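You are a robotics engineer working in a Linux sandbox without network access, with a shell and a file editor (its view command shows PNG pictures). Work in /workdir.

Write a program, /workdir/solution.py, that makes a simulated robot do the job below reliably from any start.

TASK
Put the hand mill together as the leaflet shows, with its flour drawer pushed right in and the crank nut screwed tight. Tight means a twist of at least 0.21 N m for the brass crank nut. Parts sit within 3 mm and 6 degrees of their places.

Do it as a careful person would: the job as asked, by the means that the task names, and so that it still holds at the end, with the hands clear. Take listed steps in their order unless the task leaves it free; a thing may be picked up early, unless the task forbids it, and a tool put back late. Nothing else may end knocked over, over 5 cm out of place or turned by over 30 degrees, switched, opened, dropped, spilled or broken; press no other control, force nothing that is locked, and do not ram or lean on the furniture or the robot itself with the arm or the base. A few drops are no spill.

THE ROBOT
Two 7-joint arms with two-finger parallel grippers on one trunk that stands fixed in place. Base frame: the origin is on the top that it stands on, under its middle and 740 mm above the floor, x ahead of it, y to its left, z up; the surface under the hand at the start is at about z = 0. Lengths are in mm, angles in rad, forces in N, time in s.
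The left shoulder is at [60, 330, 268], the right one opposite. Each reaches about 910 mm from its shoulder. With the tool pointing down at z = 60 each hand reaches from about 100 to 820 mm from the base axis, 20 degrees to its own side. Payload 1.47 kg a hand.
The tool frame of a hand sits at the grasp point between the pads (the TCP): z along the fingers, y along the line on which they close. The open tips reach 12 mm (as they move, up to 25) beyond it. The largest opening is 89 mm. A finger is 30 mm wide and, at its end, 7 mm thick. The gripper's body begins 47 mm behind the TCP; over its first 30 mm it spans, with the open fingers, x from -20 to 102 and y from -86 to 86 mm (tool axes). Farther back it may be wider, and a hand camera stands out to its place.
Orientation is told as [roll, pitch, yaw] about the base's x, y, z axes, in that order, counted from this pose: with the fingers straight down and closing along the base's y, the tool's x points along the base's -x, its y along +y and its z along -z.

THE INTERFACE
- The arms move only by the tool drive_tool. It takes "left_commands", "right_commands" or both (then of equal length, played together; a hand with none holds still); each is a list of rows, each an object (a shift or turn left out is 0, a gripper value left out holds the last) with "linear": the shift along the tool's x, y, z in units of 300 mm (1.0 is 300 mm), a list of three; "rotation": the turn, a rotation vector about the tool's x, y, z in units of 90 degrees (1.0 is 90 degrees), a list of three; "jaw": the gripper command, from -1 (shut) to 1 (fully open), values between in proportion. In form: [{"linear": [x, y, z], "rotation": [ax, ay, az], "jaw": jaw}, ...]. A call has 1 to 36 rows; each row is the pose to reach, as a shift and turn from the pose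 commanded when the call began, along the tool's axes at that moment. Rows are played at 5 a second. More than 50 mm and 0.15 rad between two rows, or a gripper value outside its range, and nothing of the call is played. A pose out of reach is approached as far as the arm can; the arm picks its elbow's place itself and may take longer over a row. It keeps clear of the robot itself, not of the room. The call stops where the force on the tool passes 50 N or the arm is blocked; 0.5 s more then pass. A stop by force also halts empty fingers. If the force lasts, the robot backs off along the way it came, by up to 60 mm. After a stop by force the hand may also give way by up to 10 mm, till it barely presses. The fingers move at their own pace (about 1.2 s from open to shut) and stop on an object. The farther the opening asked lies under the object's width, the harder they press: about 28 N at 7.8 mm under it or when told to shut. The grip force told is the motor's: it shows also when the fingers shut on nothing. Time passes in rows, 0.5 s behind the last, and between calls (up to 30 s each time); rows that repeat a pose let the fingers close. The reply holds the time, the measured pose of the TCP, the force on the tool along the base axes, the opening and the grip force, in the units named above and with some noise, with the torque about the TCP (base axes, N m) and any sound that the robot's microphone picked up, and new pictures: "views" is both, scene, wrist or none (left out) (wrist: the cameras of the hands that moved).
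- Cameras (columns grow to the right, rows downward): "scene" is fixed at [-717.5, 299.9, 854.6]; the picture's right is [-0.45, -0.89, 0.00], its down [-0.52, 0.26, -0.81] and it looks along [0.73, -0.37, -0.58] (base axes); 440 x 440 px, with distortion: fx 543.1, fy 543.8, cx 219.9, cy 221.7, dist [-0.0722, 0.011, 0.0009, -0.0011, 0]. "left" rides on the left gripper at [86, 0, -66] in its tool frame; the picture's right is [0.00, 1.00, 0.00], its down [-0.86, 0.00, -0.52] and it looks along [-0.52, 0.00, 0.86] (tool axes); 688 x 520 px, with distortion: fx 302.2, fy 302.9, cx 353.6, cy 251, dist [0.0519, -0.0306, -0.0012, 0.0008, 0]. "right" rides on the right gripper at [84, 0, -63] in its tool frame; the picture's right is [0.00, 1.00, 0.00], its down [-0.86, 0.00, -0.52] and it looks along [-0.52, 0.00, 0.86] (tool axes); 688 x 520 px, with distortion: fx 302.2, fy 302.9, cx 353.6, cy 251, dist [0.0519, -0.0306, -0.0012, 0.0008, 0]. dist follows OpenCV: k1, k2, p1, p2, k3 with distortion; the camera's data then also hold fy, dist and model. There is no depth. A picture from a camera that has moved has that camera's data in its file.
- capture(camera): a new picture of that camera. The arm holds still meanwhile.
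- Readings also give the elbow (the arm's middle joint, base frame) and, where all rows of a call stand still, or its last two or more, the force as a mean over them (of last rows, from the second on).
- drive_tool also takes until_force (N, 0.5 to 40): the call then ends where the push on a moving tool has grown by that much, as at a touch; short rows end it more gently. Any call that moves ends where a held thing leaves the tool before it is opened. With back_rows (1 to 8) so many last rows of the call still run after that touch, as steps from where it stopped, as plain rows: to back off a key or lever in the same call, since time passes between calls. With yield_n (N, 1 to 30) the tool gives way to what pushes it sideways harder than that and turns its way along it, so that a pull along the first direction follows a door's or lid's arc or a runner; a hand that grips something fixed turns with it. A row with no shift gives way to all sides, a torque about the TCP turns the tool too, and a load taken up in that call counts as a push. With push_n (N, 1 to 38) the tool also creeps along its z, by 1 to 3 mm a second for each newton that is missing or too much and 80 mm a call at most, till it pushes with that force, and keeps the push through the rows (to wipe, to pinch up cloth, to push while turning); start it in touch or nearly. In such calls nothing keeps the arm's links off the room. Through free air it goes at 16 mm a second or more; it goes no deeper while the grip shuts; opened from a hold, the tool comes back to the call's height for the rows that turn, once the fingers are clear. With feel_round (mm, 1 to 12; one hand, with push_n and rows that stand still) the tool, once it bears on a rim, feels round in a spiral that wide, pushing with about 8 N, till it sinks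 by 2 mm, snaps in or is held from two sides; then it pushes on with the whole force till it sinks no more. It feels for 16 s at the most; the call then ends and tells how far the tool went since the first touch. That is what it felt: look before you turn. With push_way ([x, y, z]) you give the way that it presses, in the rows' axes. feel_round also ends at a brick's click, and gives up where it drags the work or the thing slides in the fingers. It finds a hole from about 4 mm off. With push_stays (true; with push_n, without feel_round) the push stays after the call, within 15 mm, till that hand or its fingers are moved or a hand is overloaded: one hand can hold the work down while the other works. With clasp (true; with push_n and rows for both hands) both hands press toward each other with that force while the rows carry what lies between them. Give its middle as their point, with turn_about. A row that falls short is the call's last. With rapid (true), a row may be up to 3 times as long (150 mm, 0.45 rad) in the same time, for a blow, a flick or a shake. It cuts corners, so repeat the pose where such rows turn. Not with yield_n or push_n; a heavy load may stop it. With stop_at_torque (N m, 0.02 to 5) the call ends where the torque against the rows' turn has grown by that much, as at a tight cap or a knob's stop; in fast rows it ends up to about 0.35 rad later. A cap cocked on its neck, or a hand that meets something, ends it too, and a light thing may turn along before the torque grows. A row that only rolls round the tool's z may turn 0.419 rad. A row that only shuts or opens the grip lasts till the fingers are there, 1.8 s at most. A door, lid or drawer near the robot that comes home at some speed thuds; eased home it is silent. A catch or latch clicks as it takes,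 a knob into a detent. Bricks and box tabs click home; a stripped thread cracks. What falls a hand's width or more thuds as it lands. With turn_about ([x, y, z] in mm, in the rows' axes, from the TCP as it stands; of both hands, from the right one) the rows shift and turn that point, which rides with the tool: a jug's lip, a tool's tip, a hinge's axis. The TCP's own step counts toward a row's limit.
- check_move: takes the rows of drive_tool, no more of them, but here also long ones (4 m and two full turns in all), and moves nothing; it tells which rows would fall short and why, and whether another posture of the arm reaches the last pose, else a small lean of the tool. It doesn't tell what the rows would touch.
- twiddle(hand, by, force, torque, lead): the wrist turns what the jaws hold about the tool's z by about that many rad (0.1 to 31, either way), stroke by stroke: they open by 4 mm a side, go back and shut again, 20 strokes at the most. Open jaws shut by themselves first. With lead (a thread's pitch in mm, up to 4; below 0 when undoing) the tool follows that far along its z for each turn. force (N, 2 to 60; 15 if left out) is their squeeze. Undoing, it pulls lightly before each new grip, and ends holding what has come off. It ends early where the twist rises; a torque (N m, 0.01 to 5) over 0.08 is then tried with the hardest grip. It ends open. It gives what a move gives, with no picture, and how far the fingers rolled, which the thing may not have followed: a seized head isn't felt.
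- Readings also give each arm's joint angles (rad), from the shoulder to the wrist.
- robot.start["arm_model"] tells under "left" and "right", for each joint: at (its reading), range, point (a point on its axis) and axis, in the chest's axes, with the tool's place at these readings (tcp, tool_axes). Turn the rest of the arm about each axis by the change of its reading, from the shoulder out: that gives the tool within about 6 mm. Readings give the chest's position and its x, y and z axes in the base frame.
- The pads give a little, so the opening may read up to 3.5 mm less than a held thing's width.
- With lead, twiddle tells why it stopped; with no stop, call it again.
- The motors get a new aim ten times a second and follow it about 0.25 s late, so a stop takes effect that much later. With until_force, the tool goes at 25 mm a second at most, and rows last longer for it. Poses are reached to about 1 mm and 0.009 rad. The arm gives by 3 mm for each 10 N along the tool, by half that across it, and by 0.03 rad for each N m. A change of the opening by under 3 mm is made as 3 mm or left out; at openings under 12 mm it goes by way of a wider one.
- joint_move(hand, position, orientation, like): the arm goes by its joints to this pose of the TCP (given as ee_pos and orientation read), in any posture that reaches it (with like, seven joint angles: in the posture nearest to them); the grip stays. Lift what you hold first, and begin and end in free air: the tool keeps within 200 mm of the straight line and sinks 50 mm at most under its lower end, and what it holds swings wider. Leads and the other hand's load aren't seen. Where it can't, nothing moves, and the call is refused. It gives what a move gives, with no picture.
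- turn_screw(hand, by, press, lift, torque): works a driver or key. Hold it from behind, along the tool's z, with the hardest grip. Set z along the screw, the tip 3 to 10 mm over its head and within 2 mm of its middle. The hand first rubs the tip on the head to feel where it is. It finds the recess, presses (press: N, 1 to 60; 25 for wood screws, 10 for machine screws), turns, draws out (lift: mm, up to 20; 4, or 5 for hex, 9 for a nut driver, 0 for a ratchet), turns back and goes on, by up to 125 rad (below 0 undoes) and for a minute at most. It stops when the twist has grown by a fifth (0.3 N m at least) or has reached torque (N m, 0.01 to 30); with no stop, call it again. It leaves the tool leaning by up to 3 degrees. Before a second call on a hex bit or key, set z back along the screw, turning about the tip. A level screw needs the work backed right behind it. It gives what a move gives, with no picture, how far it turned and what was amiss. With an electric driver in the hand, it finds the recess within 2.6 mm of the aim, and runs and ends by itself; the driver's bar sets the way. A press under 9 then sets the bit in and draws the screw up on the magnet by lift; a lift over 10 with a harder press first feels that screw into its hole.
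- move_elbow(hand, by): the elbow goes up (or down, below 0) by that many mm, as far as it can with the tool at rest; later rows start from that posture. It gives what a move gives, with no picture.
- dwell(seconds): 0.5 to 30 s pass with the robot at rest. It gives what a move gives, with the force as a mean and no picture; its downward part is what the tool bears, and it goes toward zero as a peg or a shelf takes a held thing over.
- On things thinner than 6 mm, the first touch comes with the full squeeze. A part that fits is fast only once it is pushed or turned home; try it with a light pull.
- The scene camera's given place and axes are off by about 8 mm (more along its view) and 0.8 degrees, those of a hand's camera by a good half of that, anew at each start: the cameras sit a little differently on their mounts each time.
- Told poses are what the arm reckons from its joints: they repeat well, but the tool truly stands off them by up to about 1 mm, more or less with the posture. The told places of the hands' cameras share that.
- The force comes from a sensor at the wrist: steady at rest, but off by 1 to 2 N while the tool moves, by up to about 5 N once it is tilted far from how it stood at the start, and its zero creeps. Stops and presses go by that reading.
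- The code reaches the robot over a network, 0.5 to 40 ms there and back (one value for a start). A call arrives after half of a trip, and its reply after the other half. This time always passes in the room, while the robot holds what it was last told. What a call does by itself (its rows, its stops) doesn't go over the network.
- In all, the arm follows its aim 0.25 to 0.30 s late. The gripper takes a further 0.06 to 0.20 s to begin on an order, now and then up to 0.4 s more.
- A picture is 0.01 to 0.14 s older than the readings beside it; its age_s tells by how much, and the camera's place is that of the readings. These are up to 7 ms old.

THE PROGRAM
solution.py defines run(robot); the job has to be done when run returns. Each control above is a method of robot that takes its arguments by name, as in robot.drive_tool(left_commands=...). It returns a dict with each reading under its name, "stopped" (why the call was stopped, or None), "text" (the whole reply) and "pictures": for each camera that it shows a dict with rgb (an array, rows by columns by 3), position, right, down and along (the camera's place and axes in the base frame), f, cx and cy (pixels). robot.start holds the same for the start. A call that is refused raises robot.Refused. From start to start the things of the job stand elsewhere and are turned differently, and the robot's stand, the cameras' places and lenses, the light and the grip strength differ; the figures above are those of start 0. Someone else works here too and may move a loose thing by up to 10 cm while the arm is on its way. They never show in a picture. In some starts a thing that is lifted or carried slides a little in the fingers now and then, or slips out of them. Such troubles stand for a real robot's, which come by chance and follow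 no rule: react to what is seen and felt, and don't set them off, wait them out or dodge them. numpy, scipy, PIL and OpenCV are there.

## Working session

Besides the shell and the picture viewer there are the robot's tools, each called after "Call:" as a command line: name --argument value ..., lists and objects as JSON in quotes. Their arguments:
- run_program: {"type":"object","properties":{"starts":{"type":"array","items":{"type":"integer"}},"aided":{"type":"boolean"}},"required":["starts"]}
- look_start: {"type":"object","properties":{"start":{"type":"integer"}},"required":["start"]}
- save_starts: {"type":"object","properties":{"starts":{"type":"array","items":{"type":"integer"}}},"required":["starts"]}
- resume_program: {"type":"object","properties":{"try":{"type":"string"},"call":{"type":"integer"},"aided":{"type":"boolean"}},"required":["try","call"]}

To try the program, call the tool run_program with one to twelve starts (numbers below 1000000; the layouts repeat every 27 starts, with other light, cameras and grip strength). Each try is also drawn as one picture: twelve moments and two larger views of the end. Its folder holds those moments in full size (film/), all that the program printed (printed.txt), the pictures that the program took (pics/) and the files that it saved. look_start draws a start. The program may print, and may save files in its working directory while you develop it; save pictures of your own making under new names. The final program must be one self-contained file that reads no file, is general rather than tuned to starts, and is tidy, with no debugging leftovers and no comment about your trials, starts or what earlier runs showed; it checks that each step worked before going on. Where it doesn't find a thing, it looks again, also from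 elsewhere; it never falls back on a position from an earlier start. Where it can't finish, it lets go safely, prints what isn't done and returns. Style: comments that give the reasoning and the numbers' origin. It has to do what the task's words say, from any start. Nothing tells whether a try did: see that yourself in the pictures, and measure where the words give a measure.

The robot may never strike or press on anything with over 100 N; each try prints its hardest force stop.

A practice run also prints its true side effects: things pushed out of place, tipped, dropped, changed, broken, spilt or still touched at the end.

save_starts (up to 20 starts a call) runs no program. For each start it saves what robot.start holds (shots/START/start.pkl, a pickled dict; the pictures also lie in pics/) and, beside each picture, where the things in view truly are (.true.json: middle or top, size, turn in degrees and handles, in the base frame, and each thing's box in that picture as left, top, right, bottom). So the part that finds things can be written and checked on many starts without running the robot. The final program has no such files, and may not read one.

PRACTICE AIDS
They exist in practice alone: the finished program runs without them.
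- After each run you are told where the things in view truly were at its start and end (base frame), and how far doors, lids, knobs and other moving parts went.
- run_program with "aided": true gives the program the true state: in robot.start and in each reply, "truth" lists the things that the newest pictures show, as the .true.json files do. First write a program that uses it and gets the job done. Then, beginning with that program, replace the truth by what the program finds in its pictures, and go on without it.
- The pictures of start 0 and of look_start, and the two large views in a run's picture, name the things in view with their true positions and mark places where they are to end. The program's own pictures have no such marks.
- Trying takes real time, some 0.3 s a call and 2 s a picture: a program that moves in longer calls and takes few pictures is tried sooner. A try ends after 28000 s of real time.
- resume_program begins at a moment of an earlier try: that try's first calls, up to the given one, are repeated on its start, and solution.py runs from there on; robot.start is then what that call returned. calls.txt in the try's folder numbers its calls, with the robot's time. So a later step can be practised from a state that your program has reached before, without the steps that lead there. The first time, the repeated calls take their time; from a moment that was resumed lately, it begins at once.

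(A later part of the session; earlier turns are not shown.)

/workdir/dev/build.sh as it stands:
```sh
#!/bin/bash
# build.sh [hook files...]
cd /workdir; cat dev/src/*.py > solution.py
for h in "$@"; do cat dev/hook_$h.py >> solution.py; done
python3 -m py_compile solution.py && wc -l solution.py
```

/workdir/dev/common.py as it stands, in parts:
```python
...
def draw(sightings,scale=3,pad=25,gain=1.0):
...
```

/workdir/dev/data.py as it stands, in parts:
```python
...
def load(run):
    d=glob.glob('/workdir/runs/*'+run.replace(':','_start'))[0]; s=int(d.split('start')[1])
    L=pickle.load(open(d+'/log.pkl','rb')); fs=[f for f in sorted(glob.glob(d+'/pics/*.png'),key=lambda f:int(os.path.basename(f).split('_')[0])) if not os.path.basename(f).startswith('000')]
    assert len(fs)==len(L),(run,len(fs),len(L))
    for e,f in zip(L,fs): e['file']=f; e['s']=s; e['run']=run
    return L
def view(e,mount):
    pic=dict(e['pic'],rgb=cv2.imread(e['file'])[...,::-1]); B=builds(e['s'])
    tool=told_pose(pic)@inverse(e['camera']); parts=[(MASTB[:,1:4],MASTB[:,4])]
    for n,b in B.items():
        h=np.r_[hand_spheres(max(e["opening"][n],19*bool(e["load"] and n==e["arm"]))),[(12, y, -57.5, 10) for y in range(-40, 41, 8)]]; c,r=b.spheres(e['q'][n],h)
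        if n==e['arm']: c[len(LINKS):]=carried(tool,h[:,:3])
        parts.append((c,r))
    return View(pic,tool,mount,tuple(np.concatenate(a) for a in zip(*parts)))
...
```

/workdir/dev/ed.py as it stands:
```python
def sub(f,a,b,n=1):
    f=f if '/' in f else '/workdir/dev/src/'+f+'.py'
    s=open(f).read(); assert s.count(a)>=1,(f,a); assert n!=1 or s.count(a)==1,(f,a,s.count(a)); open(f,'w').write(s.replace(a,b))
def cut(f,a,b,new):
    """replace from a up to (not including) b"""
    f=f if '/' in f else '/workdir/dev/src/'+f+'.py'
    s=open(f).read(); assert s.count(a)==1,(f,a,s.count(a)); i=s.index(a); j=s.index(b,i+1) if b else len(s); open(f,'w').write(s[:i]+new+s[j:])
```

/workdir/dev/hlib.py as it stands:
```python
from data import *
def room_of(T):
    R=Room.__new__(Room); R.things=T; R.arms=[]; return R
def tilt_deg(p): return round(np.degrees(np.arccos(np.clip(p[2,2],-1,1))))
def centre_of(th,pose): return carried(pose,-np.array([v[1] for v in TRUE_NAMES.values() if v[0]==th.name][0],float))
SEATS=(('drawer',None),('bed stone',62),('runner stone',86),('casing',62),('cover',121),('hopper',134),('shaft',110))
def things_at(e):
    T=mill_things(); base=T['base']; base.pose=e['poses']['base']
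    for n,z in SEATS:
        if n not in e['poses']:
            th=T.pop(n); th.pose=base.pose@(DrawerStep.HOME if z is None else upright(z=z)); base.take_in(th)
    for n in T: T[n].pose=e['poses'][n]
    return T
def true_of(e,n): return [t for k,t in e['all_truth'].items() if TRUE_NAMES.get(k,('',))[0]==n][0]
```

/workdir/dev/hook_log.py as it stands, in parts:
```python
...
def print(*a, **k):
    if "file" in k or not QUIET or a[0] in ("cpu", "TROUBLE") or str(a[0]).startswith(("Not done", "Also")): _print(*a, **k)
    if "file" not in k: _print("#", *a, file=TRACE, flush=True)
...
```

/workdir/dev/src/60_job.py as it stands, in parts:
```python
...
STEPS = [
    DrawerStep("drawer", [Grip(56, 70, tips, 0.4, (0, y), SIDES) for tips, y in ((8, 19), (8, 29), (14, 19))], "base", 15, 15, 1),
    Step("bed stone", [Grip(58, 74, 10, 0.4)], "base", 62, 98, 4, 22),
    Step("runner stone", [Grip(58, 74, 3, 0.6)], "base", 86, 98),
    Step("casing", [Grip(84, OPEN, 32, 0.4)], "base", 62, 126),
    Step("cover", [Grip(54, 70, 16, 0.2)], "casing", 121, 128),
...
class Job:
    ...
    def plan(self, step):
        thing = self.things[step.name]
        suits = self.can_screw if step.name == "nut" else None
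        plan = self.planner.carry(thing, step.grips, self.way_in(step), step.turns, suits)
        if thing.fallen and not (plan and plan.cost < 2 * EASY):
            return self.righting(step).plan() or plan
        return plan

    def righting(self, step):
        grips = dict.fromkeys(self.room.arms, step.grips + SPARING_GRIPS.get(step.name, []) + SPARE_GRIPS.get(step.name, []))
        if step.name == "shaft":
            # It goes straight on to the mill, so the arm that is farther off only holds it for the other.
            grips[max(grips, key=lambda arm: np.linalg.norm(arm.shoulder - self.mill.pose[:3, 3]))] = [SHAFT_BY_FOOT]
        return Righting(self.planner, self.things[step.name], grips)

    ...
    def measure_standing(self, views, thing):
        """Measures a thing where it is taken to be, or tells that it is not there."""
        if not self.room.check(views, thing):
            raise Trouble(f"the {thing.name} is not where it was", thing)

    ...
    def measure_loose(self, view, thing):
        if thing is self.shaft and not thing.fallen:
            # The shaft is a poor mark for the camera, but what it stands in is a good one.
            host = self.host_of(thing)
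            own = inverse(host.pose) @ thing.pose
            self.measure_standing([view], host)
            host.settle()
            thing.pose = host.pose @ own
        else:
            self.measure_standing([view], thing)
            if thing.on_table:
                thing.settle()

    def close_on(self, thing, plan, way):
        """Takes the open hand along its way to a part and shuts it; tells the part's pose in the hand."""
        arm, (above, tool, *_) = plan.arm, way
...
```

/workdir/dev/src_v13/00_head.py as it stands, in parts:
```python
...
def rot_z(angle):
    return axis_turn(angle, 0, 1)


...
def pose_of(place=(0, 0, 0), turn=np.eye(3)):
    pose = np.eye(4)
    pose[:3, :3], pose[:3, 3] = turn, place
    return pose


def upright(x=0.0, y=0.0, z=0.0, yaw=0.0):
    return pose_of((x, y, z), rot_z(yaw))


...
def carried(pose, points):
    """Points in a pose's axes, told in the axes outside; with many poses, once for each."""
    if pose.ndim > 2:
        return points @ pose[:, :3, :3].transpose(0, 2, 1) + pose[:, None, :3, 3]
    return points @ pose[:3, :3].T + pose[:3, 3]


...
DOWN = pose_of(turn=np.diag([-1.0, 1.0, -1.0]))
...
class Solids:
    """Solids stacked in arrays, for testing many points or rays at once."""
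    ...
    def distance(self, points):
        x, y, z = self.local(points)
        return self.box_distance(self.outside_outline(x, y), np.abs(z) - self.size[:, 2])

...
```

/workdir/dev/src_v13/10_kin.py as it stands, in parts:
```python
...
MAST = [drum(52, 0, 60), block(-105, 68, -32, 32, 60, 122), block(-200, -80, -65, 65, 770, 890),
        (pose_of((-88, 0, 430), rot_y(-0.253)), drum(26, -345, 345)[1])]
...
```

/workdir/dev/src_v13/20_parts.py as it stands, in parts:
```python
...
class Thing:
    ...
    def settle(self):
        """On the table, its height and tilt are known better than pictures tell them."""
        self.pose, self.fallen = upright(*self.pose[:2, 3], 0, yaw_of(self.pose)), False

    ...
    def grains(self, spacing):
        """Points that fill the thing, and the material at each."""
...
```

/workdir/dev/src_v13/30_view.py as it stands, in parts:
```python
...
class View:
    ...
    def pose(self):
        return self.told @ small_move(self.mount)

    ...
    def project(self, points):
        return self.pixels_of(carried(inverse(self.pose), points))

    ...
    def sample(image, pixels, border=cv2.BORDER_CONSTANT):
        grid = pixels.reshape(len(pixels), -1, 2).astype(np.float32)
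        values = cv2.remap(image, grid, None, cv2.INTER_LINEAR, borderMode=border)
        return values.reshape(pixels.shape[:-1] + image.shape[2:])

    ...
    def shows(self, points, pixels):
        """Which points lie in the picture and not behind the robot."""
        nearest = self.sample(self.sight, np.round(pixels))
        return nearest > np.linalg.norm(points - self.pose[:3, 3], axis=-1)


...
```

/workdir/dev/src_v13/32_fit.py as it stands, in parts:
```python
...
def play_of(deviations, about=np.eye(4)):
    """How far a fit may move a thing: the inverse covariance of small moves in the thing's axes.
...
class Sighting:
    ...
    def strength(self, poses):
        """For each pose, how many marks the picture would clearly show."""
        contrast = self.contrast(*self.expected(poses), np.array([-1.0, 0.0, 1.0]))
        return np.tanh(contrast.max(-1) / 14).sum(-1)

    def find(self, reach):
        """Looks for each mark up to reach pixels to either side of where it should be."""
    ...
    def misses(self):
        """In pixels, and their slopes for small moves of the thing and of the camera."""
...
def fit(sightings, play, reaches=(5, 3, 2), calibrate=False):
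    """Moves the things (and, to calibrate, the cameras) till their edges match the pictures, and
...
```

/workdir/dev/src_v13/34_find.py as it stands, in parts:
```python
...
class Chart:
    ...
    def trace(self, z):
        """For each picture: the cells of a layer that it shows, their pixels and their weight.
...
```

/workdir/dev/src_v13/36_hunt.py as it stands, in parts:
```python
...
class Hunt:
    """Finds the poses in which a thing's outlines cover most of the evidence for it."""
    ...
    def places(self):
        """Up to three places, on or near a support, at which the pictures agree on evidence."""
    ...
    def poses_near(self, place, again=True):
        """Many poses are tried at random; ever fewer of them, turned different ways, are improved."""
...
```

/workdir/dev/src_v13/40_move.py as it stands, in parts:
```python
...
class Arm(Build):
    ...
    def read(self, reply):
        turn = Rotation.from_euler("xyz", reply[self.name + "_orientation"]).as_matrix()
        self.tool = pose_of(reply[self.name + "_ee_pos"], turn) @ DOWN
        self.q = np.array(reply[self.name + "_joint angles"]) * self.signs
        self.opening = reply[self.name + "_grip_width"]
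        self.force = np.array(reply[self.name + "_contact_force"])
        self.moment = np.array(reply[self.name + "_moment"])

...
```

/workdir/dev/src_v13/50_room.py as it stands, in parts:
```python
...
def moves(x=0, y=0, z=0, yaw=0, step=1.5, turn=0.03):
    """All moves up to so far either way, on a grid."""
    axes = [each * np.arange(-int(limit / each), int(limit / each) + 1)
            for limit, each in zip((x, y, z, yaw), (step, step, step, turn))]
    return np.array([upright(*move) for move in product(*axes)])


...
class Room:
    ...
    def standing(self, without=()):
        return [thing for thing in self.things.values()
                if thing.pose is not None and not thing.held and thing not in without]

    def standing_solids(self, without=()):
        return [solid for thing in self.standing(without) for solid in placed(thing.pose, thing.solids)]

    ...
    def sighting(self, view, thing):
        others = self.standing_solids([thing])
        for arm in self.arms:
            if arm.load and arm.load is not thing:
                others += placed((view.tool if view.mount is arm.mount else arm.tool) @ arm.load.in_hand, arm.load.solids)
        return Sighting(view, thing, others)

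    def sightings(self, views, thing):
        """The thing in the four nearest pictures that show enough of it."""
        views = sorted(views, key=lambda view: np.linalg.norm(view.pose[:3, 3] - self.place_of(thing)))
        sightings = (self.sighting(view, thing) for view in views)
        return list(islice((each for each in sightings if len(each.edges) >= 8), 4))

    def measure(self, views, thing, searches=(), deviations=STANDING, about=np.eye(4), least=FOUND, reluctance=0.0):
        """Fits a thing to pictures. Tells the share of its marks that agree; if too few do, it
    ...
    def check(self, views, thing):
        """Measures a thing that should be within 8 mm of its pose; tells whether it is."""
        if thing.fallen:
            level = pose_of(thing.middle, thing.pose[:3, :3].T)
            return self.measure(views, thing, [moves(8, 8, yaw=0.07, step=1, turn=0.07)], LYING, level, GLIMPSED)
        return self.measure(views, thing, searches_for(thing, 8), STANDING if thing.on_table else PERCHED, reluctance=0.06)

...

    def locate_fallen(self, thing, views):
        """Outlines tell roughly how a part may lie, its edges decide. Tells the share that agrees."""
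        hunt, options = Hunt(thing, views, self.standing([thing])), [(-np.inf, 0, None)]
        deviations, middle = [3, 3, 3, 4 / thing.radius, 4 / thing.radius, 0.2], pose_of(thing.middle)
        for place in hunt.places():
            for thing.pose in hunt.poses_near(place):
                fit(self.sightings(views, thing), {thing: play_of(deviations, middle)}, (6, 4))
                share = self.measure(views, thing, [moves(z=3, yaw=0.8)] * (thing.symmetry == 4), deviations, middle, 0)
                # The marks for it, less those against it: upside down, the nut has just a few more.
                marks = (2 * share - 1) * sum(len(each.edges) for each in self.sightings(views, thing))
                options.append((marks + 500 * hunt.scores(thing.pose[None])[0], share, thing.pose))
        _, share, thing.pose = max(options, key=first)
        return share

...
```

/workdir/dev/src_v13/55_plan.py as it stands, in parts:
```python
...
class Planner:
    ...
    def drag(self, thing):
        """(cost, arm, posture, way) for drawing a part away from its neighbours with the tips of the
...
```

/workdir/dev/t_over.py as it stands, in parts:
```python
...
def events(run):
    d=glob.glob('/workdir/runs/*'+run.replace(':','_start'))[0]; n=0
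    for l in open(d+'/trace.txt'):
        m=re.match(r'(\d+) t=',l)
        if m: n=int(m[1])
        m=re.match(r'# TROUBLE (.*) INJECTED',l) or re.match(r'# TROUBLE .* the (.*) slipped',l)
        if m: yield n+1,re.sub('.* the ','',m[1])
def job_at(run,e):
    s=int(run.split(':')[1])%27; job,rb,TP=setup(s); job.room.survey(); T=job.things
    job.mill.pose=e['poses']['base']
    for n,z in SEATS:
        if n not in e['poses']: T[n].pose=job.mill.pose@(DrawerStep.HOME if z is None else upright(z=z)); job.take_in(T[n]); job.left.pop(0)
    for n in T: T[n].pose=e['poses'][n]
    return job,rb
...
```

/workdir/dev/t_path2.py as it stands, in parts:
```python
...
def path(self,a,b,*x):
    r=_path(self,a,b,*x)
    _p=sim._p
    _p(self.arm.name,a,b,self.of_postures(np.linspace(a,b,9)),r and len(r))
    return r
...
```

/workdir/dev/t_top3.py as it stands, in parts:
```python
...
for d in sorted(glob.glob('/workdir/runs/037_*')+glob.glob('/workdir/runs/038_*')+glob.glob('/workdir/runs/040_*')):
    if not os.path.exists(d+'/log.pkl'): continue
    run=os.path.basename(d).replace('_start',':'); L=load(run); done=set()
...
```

```bash
cd /workdir/dev; cat > t_flip.py <<'EOF'
from hlib import *
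FL=upright(z=144)@DOWN
ims=[]
for d in sorted(glob.glob('/workdir/runs/0[234]*')):
    if not os.path.exists(d+'/log.pkl') or not os.path.exists(d+'/trace.txt'): continue
    tx=open(d+'/trace.txt').read()
    if 'found shaft' not in tx: continue
    run=os.path.basename(d).replace('_start',':')
    try: L=load(run)
    except Exception as x: print(run,x); continue
    for k,e in enumerate(L):
        p=e['poses'].get('shaft')
        if e['where']!='pick' or p is None or abs(p[2,2])>0.7 or np.linalg.norm(carried(p,np.array([0,0,72.]))-e['tool'][:3,3])>150: continue
        T=things_at(e); th=T['shaft']; th.fallen=True; room=room_of(T)
        try: v=view(e,e['mount'])
        except Exception as x: print(run,'nopic'); continue
        out=[]
        for f in (np.eye(4),FL):
            th.pose=p@f; sh=room.check([v],th); s=room.sighting(v,th); out.append((round(float(sh),2),len(s.edges)))
            s.find(2); ims.append(cv2.resize(draw([s],scale=200,pad=15),(150,150)))
        print(run,e['call'],out,flush=True)
ims+=[ims[0]*0]*(-len(ims)%8)
cv2.imwrite('v.png',np.vstack([np.hstack(ims[i:i+8]) for i in range(0,len(ims),8)]))
EOF
export OMP_NUM_THREADS=1 OPENBLAS_NUM_THREADS=1; ./build.sh log; python3 t_flip.py; cat src/32_fit.py
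```

```text
3047 solution.py
039:121 661 [(0.84, 86), (0.48, 95)]
039:121 688 [(0.73, 106), (0.64, 99)]
039:121 693 [(0.47, 91), (0.38, 95)]
040:122 477 [(0.65, 103), (0.67, 101)]
040:122 482 [(0.44, 103), (0.41, 104)]
040:131 333 [(0.77, 86), (0.0, 95)]
040:131 338 [(0.0, 86), (0.0, 95)]
040:131 383 [(0.74, 97), (0.44, 103)]
040:131 388 [(0.38, 99), (0.38, 104)]
042:5 330 [(0.56, 121), (0.55, 121)]
042:5 335 [(0.39, 103), (0.0, 118)]
043:1 284 [(0.76, 103), (0.53, 106)]
043:1 289 [(0.0, 108), (0.0, 106)]
043:3 252 [(0.79, 99), (0.59, 109)]
043:3 255 [(0.85, 99), (0.57, 106)]
043:3 260 [(0.0, 99), (0.39, 104)]
044:5 323 [(0.65, 71), (0.59, 44)]
044:5 328 [(0.69, 92), (0.51, 75)]
044:5 396 [(0.75, 97), (0.63, 91)]
044:5 401 [(0.52, 95), (0.0, 88)]
044:7 434 [(0.75, 102), (0.57, 98)]
044:7 439 [(0.35, 102), (0.0, 106)]
044:8 285 [(0.55, 67), (0.39, 60)]
044:8 290 [(0.63, 46), (0.8, 15)]
044:8 308 [(0.77, 99), (0.42, 93)]
044:8 313 [(0.47, 97), (0.43, 99)]
044:9 387 [(0.59, 104), (0.59, 98)]
044:9 428 [(0.68, 91), (0.41, 104)]
044:9 433 [(0.0, 95), (0.0, 105)]


# ---------------------------------------------------------------------------------------------
# Measuring: fitting the things' edges to pictures
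# ---------------------------------------------------------------------------------------------

def play_of(deviations, about=np.eye(4)):
    """How far a fit may move a thing: the inverse covariance of small moves in the thing's axes.

    deviations: of the shift and the rotation vector, counted at the pose about.
    """
    turn = about[:3, :3].T
    change = np.kron(np.eye(2), turn)
    change[:3, 3:] = turn @ np.cross(about[:3, 3], np.eye(3))
    return change.T @ np.diag(np.array(deviations, float) ** -2) @ change


STANDING = [50, 50, 0.8, 0.002, 0.002, 0.05]  # in z, the told poses are true to about 1 mm
LYING = [50, 50, 0.8, 0.02, 0.02, 0.05]
PERCHED = [3, 3, 3, 0.05, 0.05, 0.05]  # for a part that rests on the mill, but is not home
RIGID = play_of([0.2, 0.2, 0.2, 0.002, 0.002, 0.002])
NO_TURN = np.diag([0, 0, 0, 0, 0, 1e8])  # a round thing's turn cannot be seen
MOUNT = play_of([5, 5, 10, 0.01, 0.01, 0.01])  # the task's figures for the hands' cameras


class Sighting:
    """One thing in one picture: which of its edges should show, and where they do."""

    def __init__(self, view, thing, others=()):
        """others: further solids that may stand in the line of sight."""
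        self.view, self.thing = view, thing
        pose, eye = self.pose, view.pose[:3, 3]
        edges = thing.edges_from(carried(inverse(pose), eye))
        points = carried(pose, edges[:, :3])
        to_eye = (eye - points) / np.linalg.norm(eye - points, axis=1, keepdims=True)
        facing = (edges[:, 3:6] @ pose[:3, :3].T * to_eye).sum(1)
        side = edges[:, 9]
        use = (side == ANY) | (side * facing > 0.03)
        use &= view.shows(points, view.project(points))
        if use.any():
            use[use] = ~Solids(placed(pose, thing.solids) + list(others)).hide(points[use], eye)
        self.edges = edges[use]

    @property
    def pose(self):
        return self.view.tool @ self.thing.in_hand if self.thing.held else self.thing.pose

    def expected(self, pose):
        """The marks' pixels, and unit vectors across the edges there, for one pose or many."""
        places, out, along = np.split(self.edges[:, :9], 3, axis=1)
        pixels, ahead, outside = (self.view.project(carried(pose, points))
                                  for points in (places, places + 0.2 * along, places + 0.2 * out))
        across = (ahead - pixels)[..., ::-1] * [1, -1]
        across *= np.sign((across * (outside - pixels)).sum(-1, keepdims=True))
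        return pixels, across / np.maximum(np.linalg.norm(across, axis=-1, keepdims=True), 1e-9)

    def contrast(self, pixels, across, offsets):
        """The change of colour per pixel across the edges, at offsets from the marks."""
        across = across[..., None, :]
        places = pixels[..., None, :] + offsets[:, None] * across
        slope = self.view.sample(self.view.smooth, places + 0.5 * across, cv2.BORDER_REPLICATE)
        slope -= self.view.sample(self.view.smooth, places - 0.5 * across, cv2.BORDER_REPLICATE)
        right_way = self.edges[:, 10, None] * slope.sum(-1) >= 0
        return np.sqrt((slope ** 2).mean(-1)) * right_way

    def strength(self, poses):
        """For each pose, how many marks the picture would clearly show."""
        contrast = self.contrast(*self.expected(poses), np.array([-1.0, 0.0, 1.0]))
        return np.tanh(contrast.max(-1) / 14).sum(-1)

    def find(self, reach):
        """Looks for each mark up to reach pixels to either side of where it should be."""
        pixels, self.across = self.expected(self.pose)
        offsets = np.arange(-reach - 0.5, reach + 0.6, 0.5)
        contrast = self.contrast(pixels, self.across, offsets)
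        left, middle, right = contrast[:, :-2], contrast[:, 1:-1], contrast[:, 2:]
        peaks = middle * ((middle > left) & (middle >= right))
        best = np.arange(len(peaks)), (peaks * np.exp(-(offsets[1:-1] / reach) ** 2)).argmax(1)
        between_samples = 0.25 * (left - right)[best] / np.minimum((left + right - 2 * middle)[best], -1e-6)
        self.found = pixels + (offsets[1:-1][best[1]] + between_samples.clip(-0.25, 0.25))[:, None] * self.across
        # The grain alone makes slopes of about 1.5 levels a pixel.
        self.weight = np.clip((peaks[best] - 2) / 6, 0, 1)

    def misses(self):
        """In pixels, and their slopes for small moves of the thing and of the camera."""
        to_camera = inverse(self.view.pose) @ self.pose
        own = self.edges[:, :3]
        local = carried(to_camera, own)
        pixels = self.view.pixels_of(local + np.r_[np.zeros((1, 3)), 0.01 * np.eye(3)][:, None])
        misses = ((pixels - self.found) * self.across).sum(-1)
        slope = (misses[1:] - misses[0]).T / 0.01
        own_slope = slope @ to_camera[:3, :3]
        return misses[0], np.c_[own_slope, np.cross(own, own_slope), -slope, -np.cross(local, slope)]

    def agreeing(self):
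        """How many marks lie where the pose puts them."""
        return ((np.abs(self.misses()[0]) < 1) & (self.weight > 0.1)).sum()


def fit(sightings, play, reaches=(5, 3, 2), calibrate=False):
    """Moves the things (and, to calibrate, the cameras) till their edges match the pictures, and
    tells the share of the marks that then agree.

    play: for each thing, how far it may move. Gauss-Newton steps, in which marks that lie far off
    count less and less as the reach of the search shrinks.
    """
    sightings = [sighting for sighting in sightings if len(sighting.edges)]
    if not sightings:
        return 0.0
    things = list(dict.fromkeys(sighting.thing for sighting in sightings))
    mounts = {id(sighting.view.mount): sighting.view.mount for sighting in sightings}
    columns_of = dict(zip(things + list(mounts), np.arange(6 * len(things) + 6 * len(mounts)).reshape(-1, 6)))
    stiffness = block_diag(*[play[thing] + NO_TURN * (thing.symmetry == 0) for thing in things],
                           *[MOUNT if calibrate else 1e8 * RIGID] * len(mounts))
    moved = np.r_[np.zeros(6 * len(things)), np.concatenate(list(mounts.values())) * calibrate]
    for reach in reaches:
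        for sighting in sightings:
            sighting.find(reach)
        for scale in (reach / 2, reach / 3, reach / 4):
            normal, pull = stiffness.copy(), stiffness @ moved
            for sighting in sightings:
                misses, slopes = sighting.misses()
                # Neighbouring marks share their errors, so one counts as if it were 1 px off.
                weight = sighting.weight / (1 + (misses / scale) ** 2) ** 2
                columns = np.r_[columns_of[sighting.thing], columns_of[id(sighting.view.mount)]]
                normal[np.ix_(columns, columns)] += slopes.T * weight @ slopes
                pull[columns] += slopes.T * weight @ misses
            step = -np.linalg.solve(normal, pull)
            moved += step
            for key, mount in mounts.items():
                mount += step[columns_of[key]] * calibrate
            for thing in things:
                thing.move(small_move(step[columns_of[thing]]))
    return (sum(sighting.agreeing() for sighting in sightings)
            / sum(len(sighting.edges) for sighting in sightings))
```

View /workdir/dev/v.png

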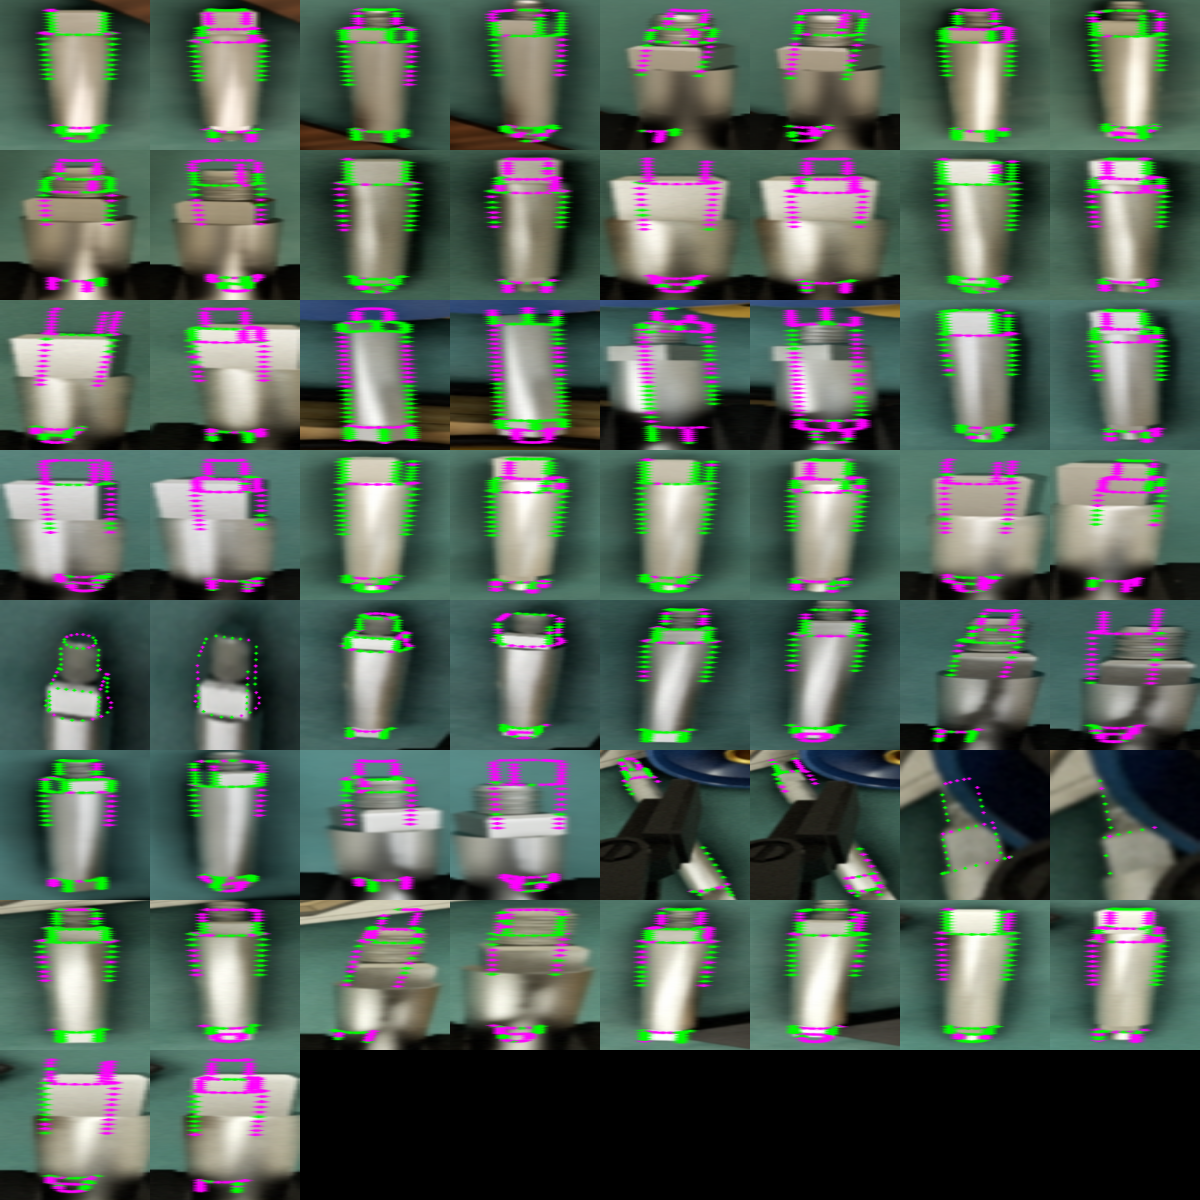

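```bash
cd /workdir/dev; cat > t_flip2.py <<'EOF'
from hlib import *
FL=upright(z=144)@DOWN
for run,call in [('039:121',661),('039:121',688),('040:122',477),('040:131',333),('040:131',383),('042:5',330),('043:1',284),('043:3',252),('043:3',255),('044:5',323),('044:5',396),('044:7',434),('044:8',285),('044:8',308),('044:9',387),('044:9',428)]:
    L=load(run); e=[e for e in L if e['call']==call][0]; p=e['poses']['shaft']
    T=things_at(e); th=T['shaft']; th.fallen=True; room=room_of(T); v=view(e,e['mount']); out=[]
    for f in (np.eye(4),FL):
        th.pose=p@f; sh0=room.check([v],th)
        sh=room.measure([v],th,[moves(z=3,yaw=.8,step=1)],[3,3,3,4/th.radius,4/th.radius,.2],pose_of(th.middle),0); s=room.sighting(v,th); s.find(2)
        ok=(np.abs(s.misses()[0])<1)&(s.weight>.1); ends=(s.edges[:,2]<18.5)|(s.edges[:,2]>118.5)
        b=[]
        for z in (7,137):
            pts=carried(th.pose,np.array([[0,0,z+d] for d in(-3,-1,1,3)],float)); px=v.project(pts); b.append(int(v.sample(v.smooth,px).mean()) if v.shows(pts,px).all() else None)
        out.append((round(float(sh0),2),round(float(sh),2),round(float(ok[ends].mean()),2),round(float(s.strength(th.pose[None])[0]/len(s.edges)),2),b))
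    print(run,e['call'],*out,flush=True)
EOF
export OMP_NUM_THREADS=1 OPENBLAS_NUM_THREADS=1; python3 t_flip2.py; cat src/30_view.py
```

```text
039:121 661 (0.84, 0.83, 0.83, 0.82, [167, 116]) (0.48, 0.59, 0.46, 0.68, [110, 168])
039:121 688 (0.73, 0.58, 0.59, 0.76, [88, 109]) (0.64, 0.54, 0.6, 0.65, [121, 91])
040:122 477 (0.65, 0.76, 0.74, 0.8, [175, 109]) (0.67, 0.63, 0.57, 0.7, [120, 178])
040:131 333 (0.77, 0.77, 0.78, 0.76, [168, 103]) (0.0, 0.44, 0.41, 0.61, [107, 168])
040:131 383 (0.74, 0.71, 0.72, 0.81, [231, 129]) (0.44, 0.46, 0.44, 0.63, [136, 229])
042:5 330 (0.56, 0.66, 0.73, 0.75, [189, 70]) (0.55, 0.56, 0.54, 0.65, [92, 127])
043:1 284 (0.76, 0.83, 0.76, 0.85, [217, 161]) (0.53, 0.45, 0.36, 0.64, [173, 217])
043:3 252 (0.79, 0.82, 0.78, 0.85, [202, 225]) (0.59, 0.51, 0.41, 0.65, [237, 198])
043:3 255 (0.85, 0.83, 0.78, 0.85, [189, 214]) (0.57, 0.61, 0.5, 0.63, [228, 189])
044:5 323 (0.65, 0.75, 0.73, 0.69, [None, 104]) (0.59, 0.61, 0.61, 0.79, [95, None])
044:5 396 (0.75, 0.65, 0.62, 0.85, [218, 100]) (0.63, 0.63, 0.62, 0.69, [124, 216])
044:7 434 (0.75, 0.73, 0.77, 0.75, [120, 112]) (0.57, 0.58, 0.58, 0.62, [115, 113])
044:8 285 (0.55, 0.73, 0.64, 0.74, [None, 132]) (0.39, 0.39, 0.37, 0.67, [39, None])
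044:8 308 (0.77, 0.75, 0.72, 0.84, [231, 106]) (0.42, 0.49, 0.49, 0.65, [122, 231])
044:9 387 (0.59, 0.61, 0.59, 0.78, [253, 121]) (0.59, 0.63, 0.55, 0.62, [167, 137])
044:9 428 (0.68, 0.68, 0.71, 0.87, [241, 239]) (0.41, 0.37, 0.37, 0.64, [246, 241])


# ---------------------------------------------------------------------------------------------
# Pictures
# ---------------------------------------------------------------------------------------------
# A colour is told against the table's in the same picture, which takes out light and colour cast,
# as logarithms: brightness, red over green, blue over green. For each material, as measured in
# pictures: its colour in full light, that in shade, and how far its hue may stray from between them.
COLOURS = {TABLE: ((0.35, 0.08, 0.02), (-0.7, -0.03, -0.03), 0.07),
           OAK: ((0.55, 0.48, -0.24), (-0.7, 0.66, -0.5), 0.07),
           SAND: ((0.5, 0.44, -0.15), (-0.5, 0.5, -0.22), 0.06),
           WALNUT: ((0.0, 0.6, -0.14), (-1.1, 0.88, -0.52), 0.08),
           STONE: ((0.3, 0.41, 0.0), (-0.3, 0.4, -0.02), 0.06),
           IRON: ((-0.4, 0.39, 0.03), (-1.4, 0.36, 0.0), 0.08),
           BRASS: ((0.55, 0.44, -0.45), (-0.1, 0.6, -0.87), 0.13),
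           BLUE: ((-0.4, 0.15, 0.38), (-1.0, -0.3, 0.58), 0.2),
           PAPER: ((0.8, 0.4, 0.02), (0.1, 0.42, -0.02), 0.07),
           STEEL: ((0.7, 0.4, 0.01), (-0.3, 0.3, 0.0), 0.07)}


def told_pose(picture):
    axes = np.array([picture["right"], picture["down"], picture["along"]]).T
    return pose_of(picture["position"], Rotation.from_matrix(axes).as_matrix())


class View:
    """One picture, with its camera and with the robot's own parts that stand in it."""

    def __init__(self, picture, tool, mount, robot_spheres):
        """mount: the camera's error (shift, rotation vector), shared by all its pictures."""
        self.smooth = cv2.GaussianBlur(np.asarray(picture["rgb"], np.float32), (0, 0), 0.7)
        self.tool = tool
        self.told = told_pose(picture)
        self.mount = mount
        self.focal = np.array([picture["f"], picture.get("fy", picture["f"])])
        self.middle = np.array([picture["cx"], picture["cy"]])
        self.distortion = picture.get("dist", np.zeros(5))
        self.robot_spheres = robot_spheres
        self.draw_robot()
        red, green, blue = cv2.split(self.smooth)
        # The table is the only large thing in the room that is blue-green.
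        self.table = ((green > 1.15 * red + 3) & (blue > red + 2) & (green > 0.9 * blue)
                      & (green > 25))
        self.likenesses = {}

    def likeness(self, material):
        """For each pixel, from 0 to 255, how much it looks like a material."""
        if material not in self.likenesses:
            table = np.median(self.smooth[self.table], axis=0) if self.table.any() else 100
            red, green, blue = cv2.split(np.log((self.smooth + 8) / np.float32(table + 8)))
            lit, shaded, stray = COLOURS[material]
            scale = np.float32([3.5, 1, 1]) * np.float32(stray)
            colour = (cv2.merge([(red + green + blue) / 3, red - green, blue - green]) - np.float32(lit)) / scale
            way = np.float32(np.subtract(shaded, lit)) / scale
            off = colour - (colour @ way / (way @ way)).clip(0, 1)[..., None] * way
            self.likenesses[material] = np.uint8(255 / (1 + (off ** 2).sum(-1) ** 2))
        return self.likenesses[material]

    @property
    def pose(self):
        return self.told @ small_move(self.mount)

    def pixels_of(self, local):
        """Pixels of points in the camera's axes; far off the picture for those out of sight."""
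        depth = np.maximum(local[..., 2], 1e-3)
        x, y = local[..., 0] / depth, local[..., 1] / depth
        r2 = x * x + y * y
        k1, k2, p1, p2, k3 = self.distortion
        gain = 1 + r2 * (k1 + r2 * (k2 + r2 * k3))
        bent = np.stack([x * gain + 2 * p1 * x * y + p2 * (r2 + 2 * x * x),
                         y * gain + p1 * (r2 + 2 * y * y) + 2 * p2 * x * y], -1)
        # Beyond the picture's corners (r2 = 2.1) the lens's polynomial folds back.
        return np.where(r2[..., None] < 2.3, bent * self.focal + self.middle, -1000.0)

    def project(self, points):
        return self.pixels_of(carried(inverse(self.pose), points))

    @staticmethod
    def sample(image, pixels, border=cv2.BORDER_CONSTANT):
        grid = pixels.reshape(len(pixels), -1, 2).astype(np.float32)
        values = cv2.remap(image, grid, None, cv2.INTER_LINEAR, borderMode=border)
        return values.reshape(pixels.shape[:-1] + image.shape[2:])

    def draw_robot(self):
        """For each pixel, how far the robot's own parts let the camera see."""
        self.sight = np.full(self.smooth.shape[:2], 1e4, np.float32)
        centres, radii = self.robot_spheres
        local = carried(inverse(self.pose), centres)
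        distance = np.linalg.norm(local, axis=1)
        angles = np.linspace(0, 2 * np.pi, 14, endpoint=False)[:, None]
        for k in np.argsort(-distance):
            radius = radii[k] + 2.5
            if local[k, 2] > 10 and distance[k] > radius + 25:
                u = np.cross(local[k], [0.01, 1, 0])
                v = np.cross(local[k], u)
                rim = np.cos(angles) * u / np.linalg.norm(u) + np.sin(angles) * v / np.linalg.norm(v)
                rim = local[k] + rim * radius / np.sqrt(1 - (radius / distance[k]) ** 2)
                pixels = rim[:, :2] / np.maximum(rim[:, 2:], 5) * self.focal + self.middle
                cv2.fillConvexPoly(self.sight, cv2.convexHull(pixels.round().astype(np.int32)),
                                   float(distance[k] - radius))
        cv2.rectangle(self.sight, (0, 0), (self.smooth.shape[1] - 1, self.smooth.shape[0] - 1), 0, 7)

    def shows(self, points, pixels):
        """Which points lie in the picture and not behind the robot."""
        nearest = self.sample(self.sight, np.round(pixels))
        return nearest > np.linalg.norm(points - self.pose[:3, 3], axis=-1)


def grid_points(xs, ys, z):
    return np.stack(np.broadcast_arrays(xs[:, None], ys, float(z)), -1)


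def seen_table(views):
    """Points (x, y) at which the pictures show bare table."""
    xs, ys = np.arange(-300, 1300, 6.0), np.arange(-1200, 1200, 6.0)
    points = grid_points(xs, ys, 0)
    table = np.zeros(points.shape[:2], np.uint8)
    for view in views:
        # At a flat angle a small error of the camera moves a point far.
        eye = view.pose[:3, 3]
        steep = np.linalg.norm(points - eye, axis=-1) < 2.2 * eye[2]
        table |= steep & (view.sample(np.float32(view.table), view.project(points)) > 0.9)
    table = cv2.morphologyEx(table, cv2.MORPH_OPEN, np.ones((7, 7), np.uint8))
    # Gaps that things and arms leave are bridged; stray green in the room is left out.
    _, patches = cv2.connectedComponents(cv2.dilate(table, np.ones((13, 13), np.uint8)))
    main = np.bincount(patches[table > 0], minlength=1).argmax()
    return points[(table > 0) & (patches == main), :2]
```

```bash
cd /workdir/dev; cat > e.py <<'EOF'
from ed import *
sub('50_room','''    def locate_fallen(self, thing, views):
        """Outlines tell roughly how a part may lie, its edges decide. Tells the share that agrees."""
        hunt, options = Hunt(thing, views, self.standing([thing])), [(-np.inf, 0, None)]
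        deviations, middle = [3, 3, 3, 4 / thing.radius, 4 / thing.radius, 0.2], pose_of(thing.middle)
        for place in hunt.places():
            for thing.pose in hunt.poses_near(place):
                fit(self.sightings(views, thing), {thing: play_of(deviations, middle)}, (6, 4))
                share = self.measure(views, thing, [moves(z=3, yaw=0.8)] * (thing.symmetry == 4), deviations, middle, 0)
''','''    def measure_fallen(self, views, thing):
        deviations, middle = [3, 3, 3, 4 / thing.radius, 4 / thing.radius, 0.2], pose_of(thing.middle)
        fit(self.sightings(views, thing), {thing: play_of(deviations, middle)}, (6, 4))
        return self.measure(views, thing, [moves(z=3, yaw=0.8)] * (thing.symmetry == 4), deviations, middle, 0)

    def check_ends(self, view, shaft):
        """From afar the ends of a lying shaft look much alike; from close by they differ by 20 marks."""
        before, marks = shaft.pose, []
        for shaft.pose in (before, before @ upright(z=shaft.height) @ DOWN):
            self.measure_fallen([view], shaft)
            marks.append(sum(2 * each.strength(each.pose[None])[0] - len(each.edges) for each in self.sightings([view], shaft)))
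        if marks[1] < marks[0] + 8:
            shaft.pose = before

    def locate_fallen(self, thing, views):
        """Outlines tell roughly how a part may lie, its edges decide. Tells the share that agrees."""
        hunt, options = Hunt(thing, views, self.standing([thing])), [(-np.inf, 0, None)]
        for place in hunt.places():
            for thing.pose in hunt.poses_near(place):
                share = self.measure_fallen(views, thing)
''')
sub('60_job','''            self.measure_standing([view], thing)
            if thing.on_table:
                thing.settle()
''','''            self.measure_standing([view], thing)
            if thing is self.shaft:
                self.room.check_ends(view, thing)
            elif thing.on_table:
                thing.settle()
''')
EOF
python3 e.py; ./build.sh log; cat > t_flip3.py <<'EOF'
from hlib import *
FL=upright(z=144)@DOWN
for run,call in [('039:121',661),('039:121',688),('040:122',477),('040:131',333),('040:131',383),('042:5',330),('043:1',284),('043:3',252),('043:3',255),('044:5',323),('044:5',396),('044:7',434),('044:8',285),('044:8',308),('044:9',387),('044:9',428)]:
    L=load(run); e=[e for e in L if e['call']==call][0]; p=e['poses']['shaft']
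    T=things_at(e); th=T['shaft']; th.fallen=True; room=room_of(T); v=view(e,e['mount']); out=[]
    for f in (np.eye(4),FL):
        th.pose=p@f; sh0=room.check([v],th); room.check_ends(v,th); out.append(round(th.pose[:3,2]@p[:3,2]))
    print(run,e['call'],*out,flush=True)
EOF
export OMP_NUM_THREADS=1 OPENBLAS_NUM_THREADS=1; python3 t_flip3.py
cat > t_drag.py <<'EOF'
from t_over import *
L=load('045:5'); e=[e for e in L if e['call']>48][0]
job,rb=job_at('045:5',e); th=job.things['shaft']; th.fallen=True; job.fitted['runner stone']=np.eye(4)
print(th.pose.round(2)); print(job.planner.drag(th)); print(job.righting(STEPS[6]).plan())
points=carried(th.pose, th.grains(4)[0]); others=Solids(MAST + job.room.standing_solids([th]))
for bearing in np.arange(12) * np.pi / 6:
    shift = rot_z(bearing) @ [44, 0, 0]
    print(np.array([others.distance(points + share * shift).min() for share in (0, 0.2, 0.5, 1)]))
EOF
python3 t_drag.py
```

```text
3061 solution.py
039:121 661 1 1
039:121 688 1 -1
040:122 477 1 -1
040:131 333 1 1
040:131 383 1 1
042:5 330 1 -1
043:1 284 1 1
043:3 252 1 1
043:3 255 1 1
044:5 323 1 1
044:5 396 1 1
044:7 434 1 -1
044:8 285 1 1
044:8 308 1 1
044:9 387 1 -1
044:9 428 1 1
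[[  -0.35   -0.12   -0.93  626.66]
 [   0.94   -0.04   -0.35 -308.87]
 [   0.01   -0.99    0.12    4.19]
 [   0.      0.      0.      1.  ]]
None
Plan(cost=np.float64(2.732362146201582), arm=<common.Arm object at 0x7f027b1546e0>, grip=<common.Grip object at 0x7f028fdde8d0>, grasp=array([[  0.  ,  -1.  ,  -0.01,   0.12],
       [ -0.5 ,  -0.01,   0.87, -14.7 ],
       [ -0.87,   0.  ,  -0.5 , 108.49],
       [  0.  ,   0.  ,   0.  ,   1.  ]]), posture=array([ 0.59, -0.03, -0.64,  2.61,  0.63,  0.23, -0.99]))
[ 3.03  4.64 10.55 -3.45]
[ 3.03  4.9   9.08 -3.45]
[3.03 4.47 9.93 5.98]
[ 3.03  3.66  8.8  -2.92]
[ 3.03  3.11  4.32 -3.34]
[ 3.03  2.51  2.36 -8.83]
[ 3.03  0.13 -1.72 -3.69]
[ 3.03 -0.87 -1.77 -3.68]
[ 3.03  2.34  2.68 -4.5 ]
[  3.03   3.26  -1.23 -11.13]
[  3.03   3.99  -2.32 -11.91]
[  3.03   4.3    2.45 -11.76]
```

```bash
cd /workdir/dev; cat > t_flip3.py <<'EOF'
from hlib import *
FL=upright(z=144)@DOWN
for run,call in [('039:121',661),('039:121',688),('040:122',477),('040:131',333),('040:131',383),('042:5',330),('043:1',284),('043:3',252),('043:3',255),('044:5',323),('044:5',396),('044:7',434),('044:8',285),('044:8',308),('044:9',387),('044:9',428)]:
    L=load(run); e=[e for e in L if e['call']==call][0]; p=e['poses']['shaft']
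    T=things_at(e); th=T['shaft']; th.fallen=True; room=room_of(T); v=view(e,e['mount']); out=[]
    for f in (np.eye(4),FL):
        th.pose=p@f; sh0=room.check([v],th); b=th.pose; m=[]
        for g in (np.eye(4),FL):
            th.pose=b@g
            sh=room.measure([v],th,[moves(1,1,10,step=1),moves(z=2,yaw=.8,step=1)],[3,3,3,4/th.radius,4/th.radius,.2],pose_of(th.middle),0)
            s=room.sighting(v,th); m.append(round(2*s.strength(s.pose[None])[0]-len(s.edges)))
            m.append(round((2*sh-1)*len(s.edges)))
        out.append((m[0]-m[2],m[1]-m[3]))
    print(run,e['call'],*out,flush=True)
EOF
export OMP_NUM_THREADS=1 OPENBLAS_NUM_THREADS=1; python3 t_flip3.py
```

```text
039:121 661 (28, 29) (-22, -26)
039:121 688 (26, 0) (-12, 2)
040:122 477 (25, 20) (-26, -22)
040:131 333 (30, 44) (-24, -53)
040:131 383 (40, 33) (-28, -64)
042:5 330 (17, 22) (-13, -24)
043:1 284 (50, 47) (-40, -67)
043:3 252 (46, 38) (-41, -48)
043:3 255 (41, 49) (-41, -51)
044:5 323 (12, 24) (-6, -21)
044:5 396 (35, 46) (-34, -45)
044:7 434 (22, 32) (-24, -39)
044:8 285 (9, 9) (-2, -28)
044:8 308 (39, 57) (-35, -32)
044:9 387 (15, 9) (-30, -23)
044:9 428 (42, 44) (-31, -38)
```

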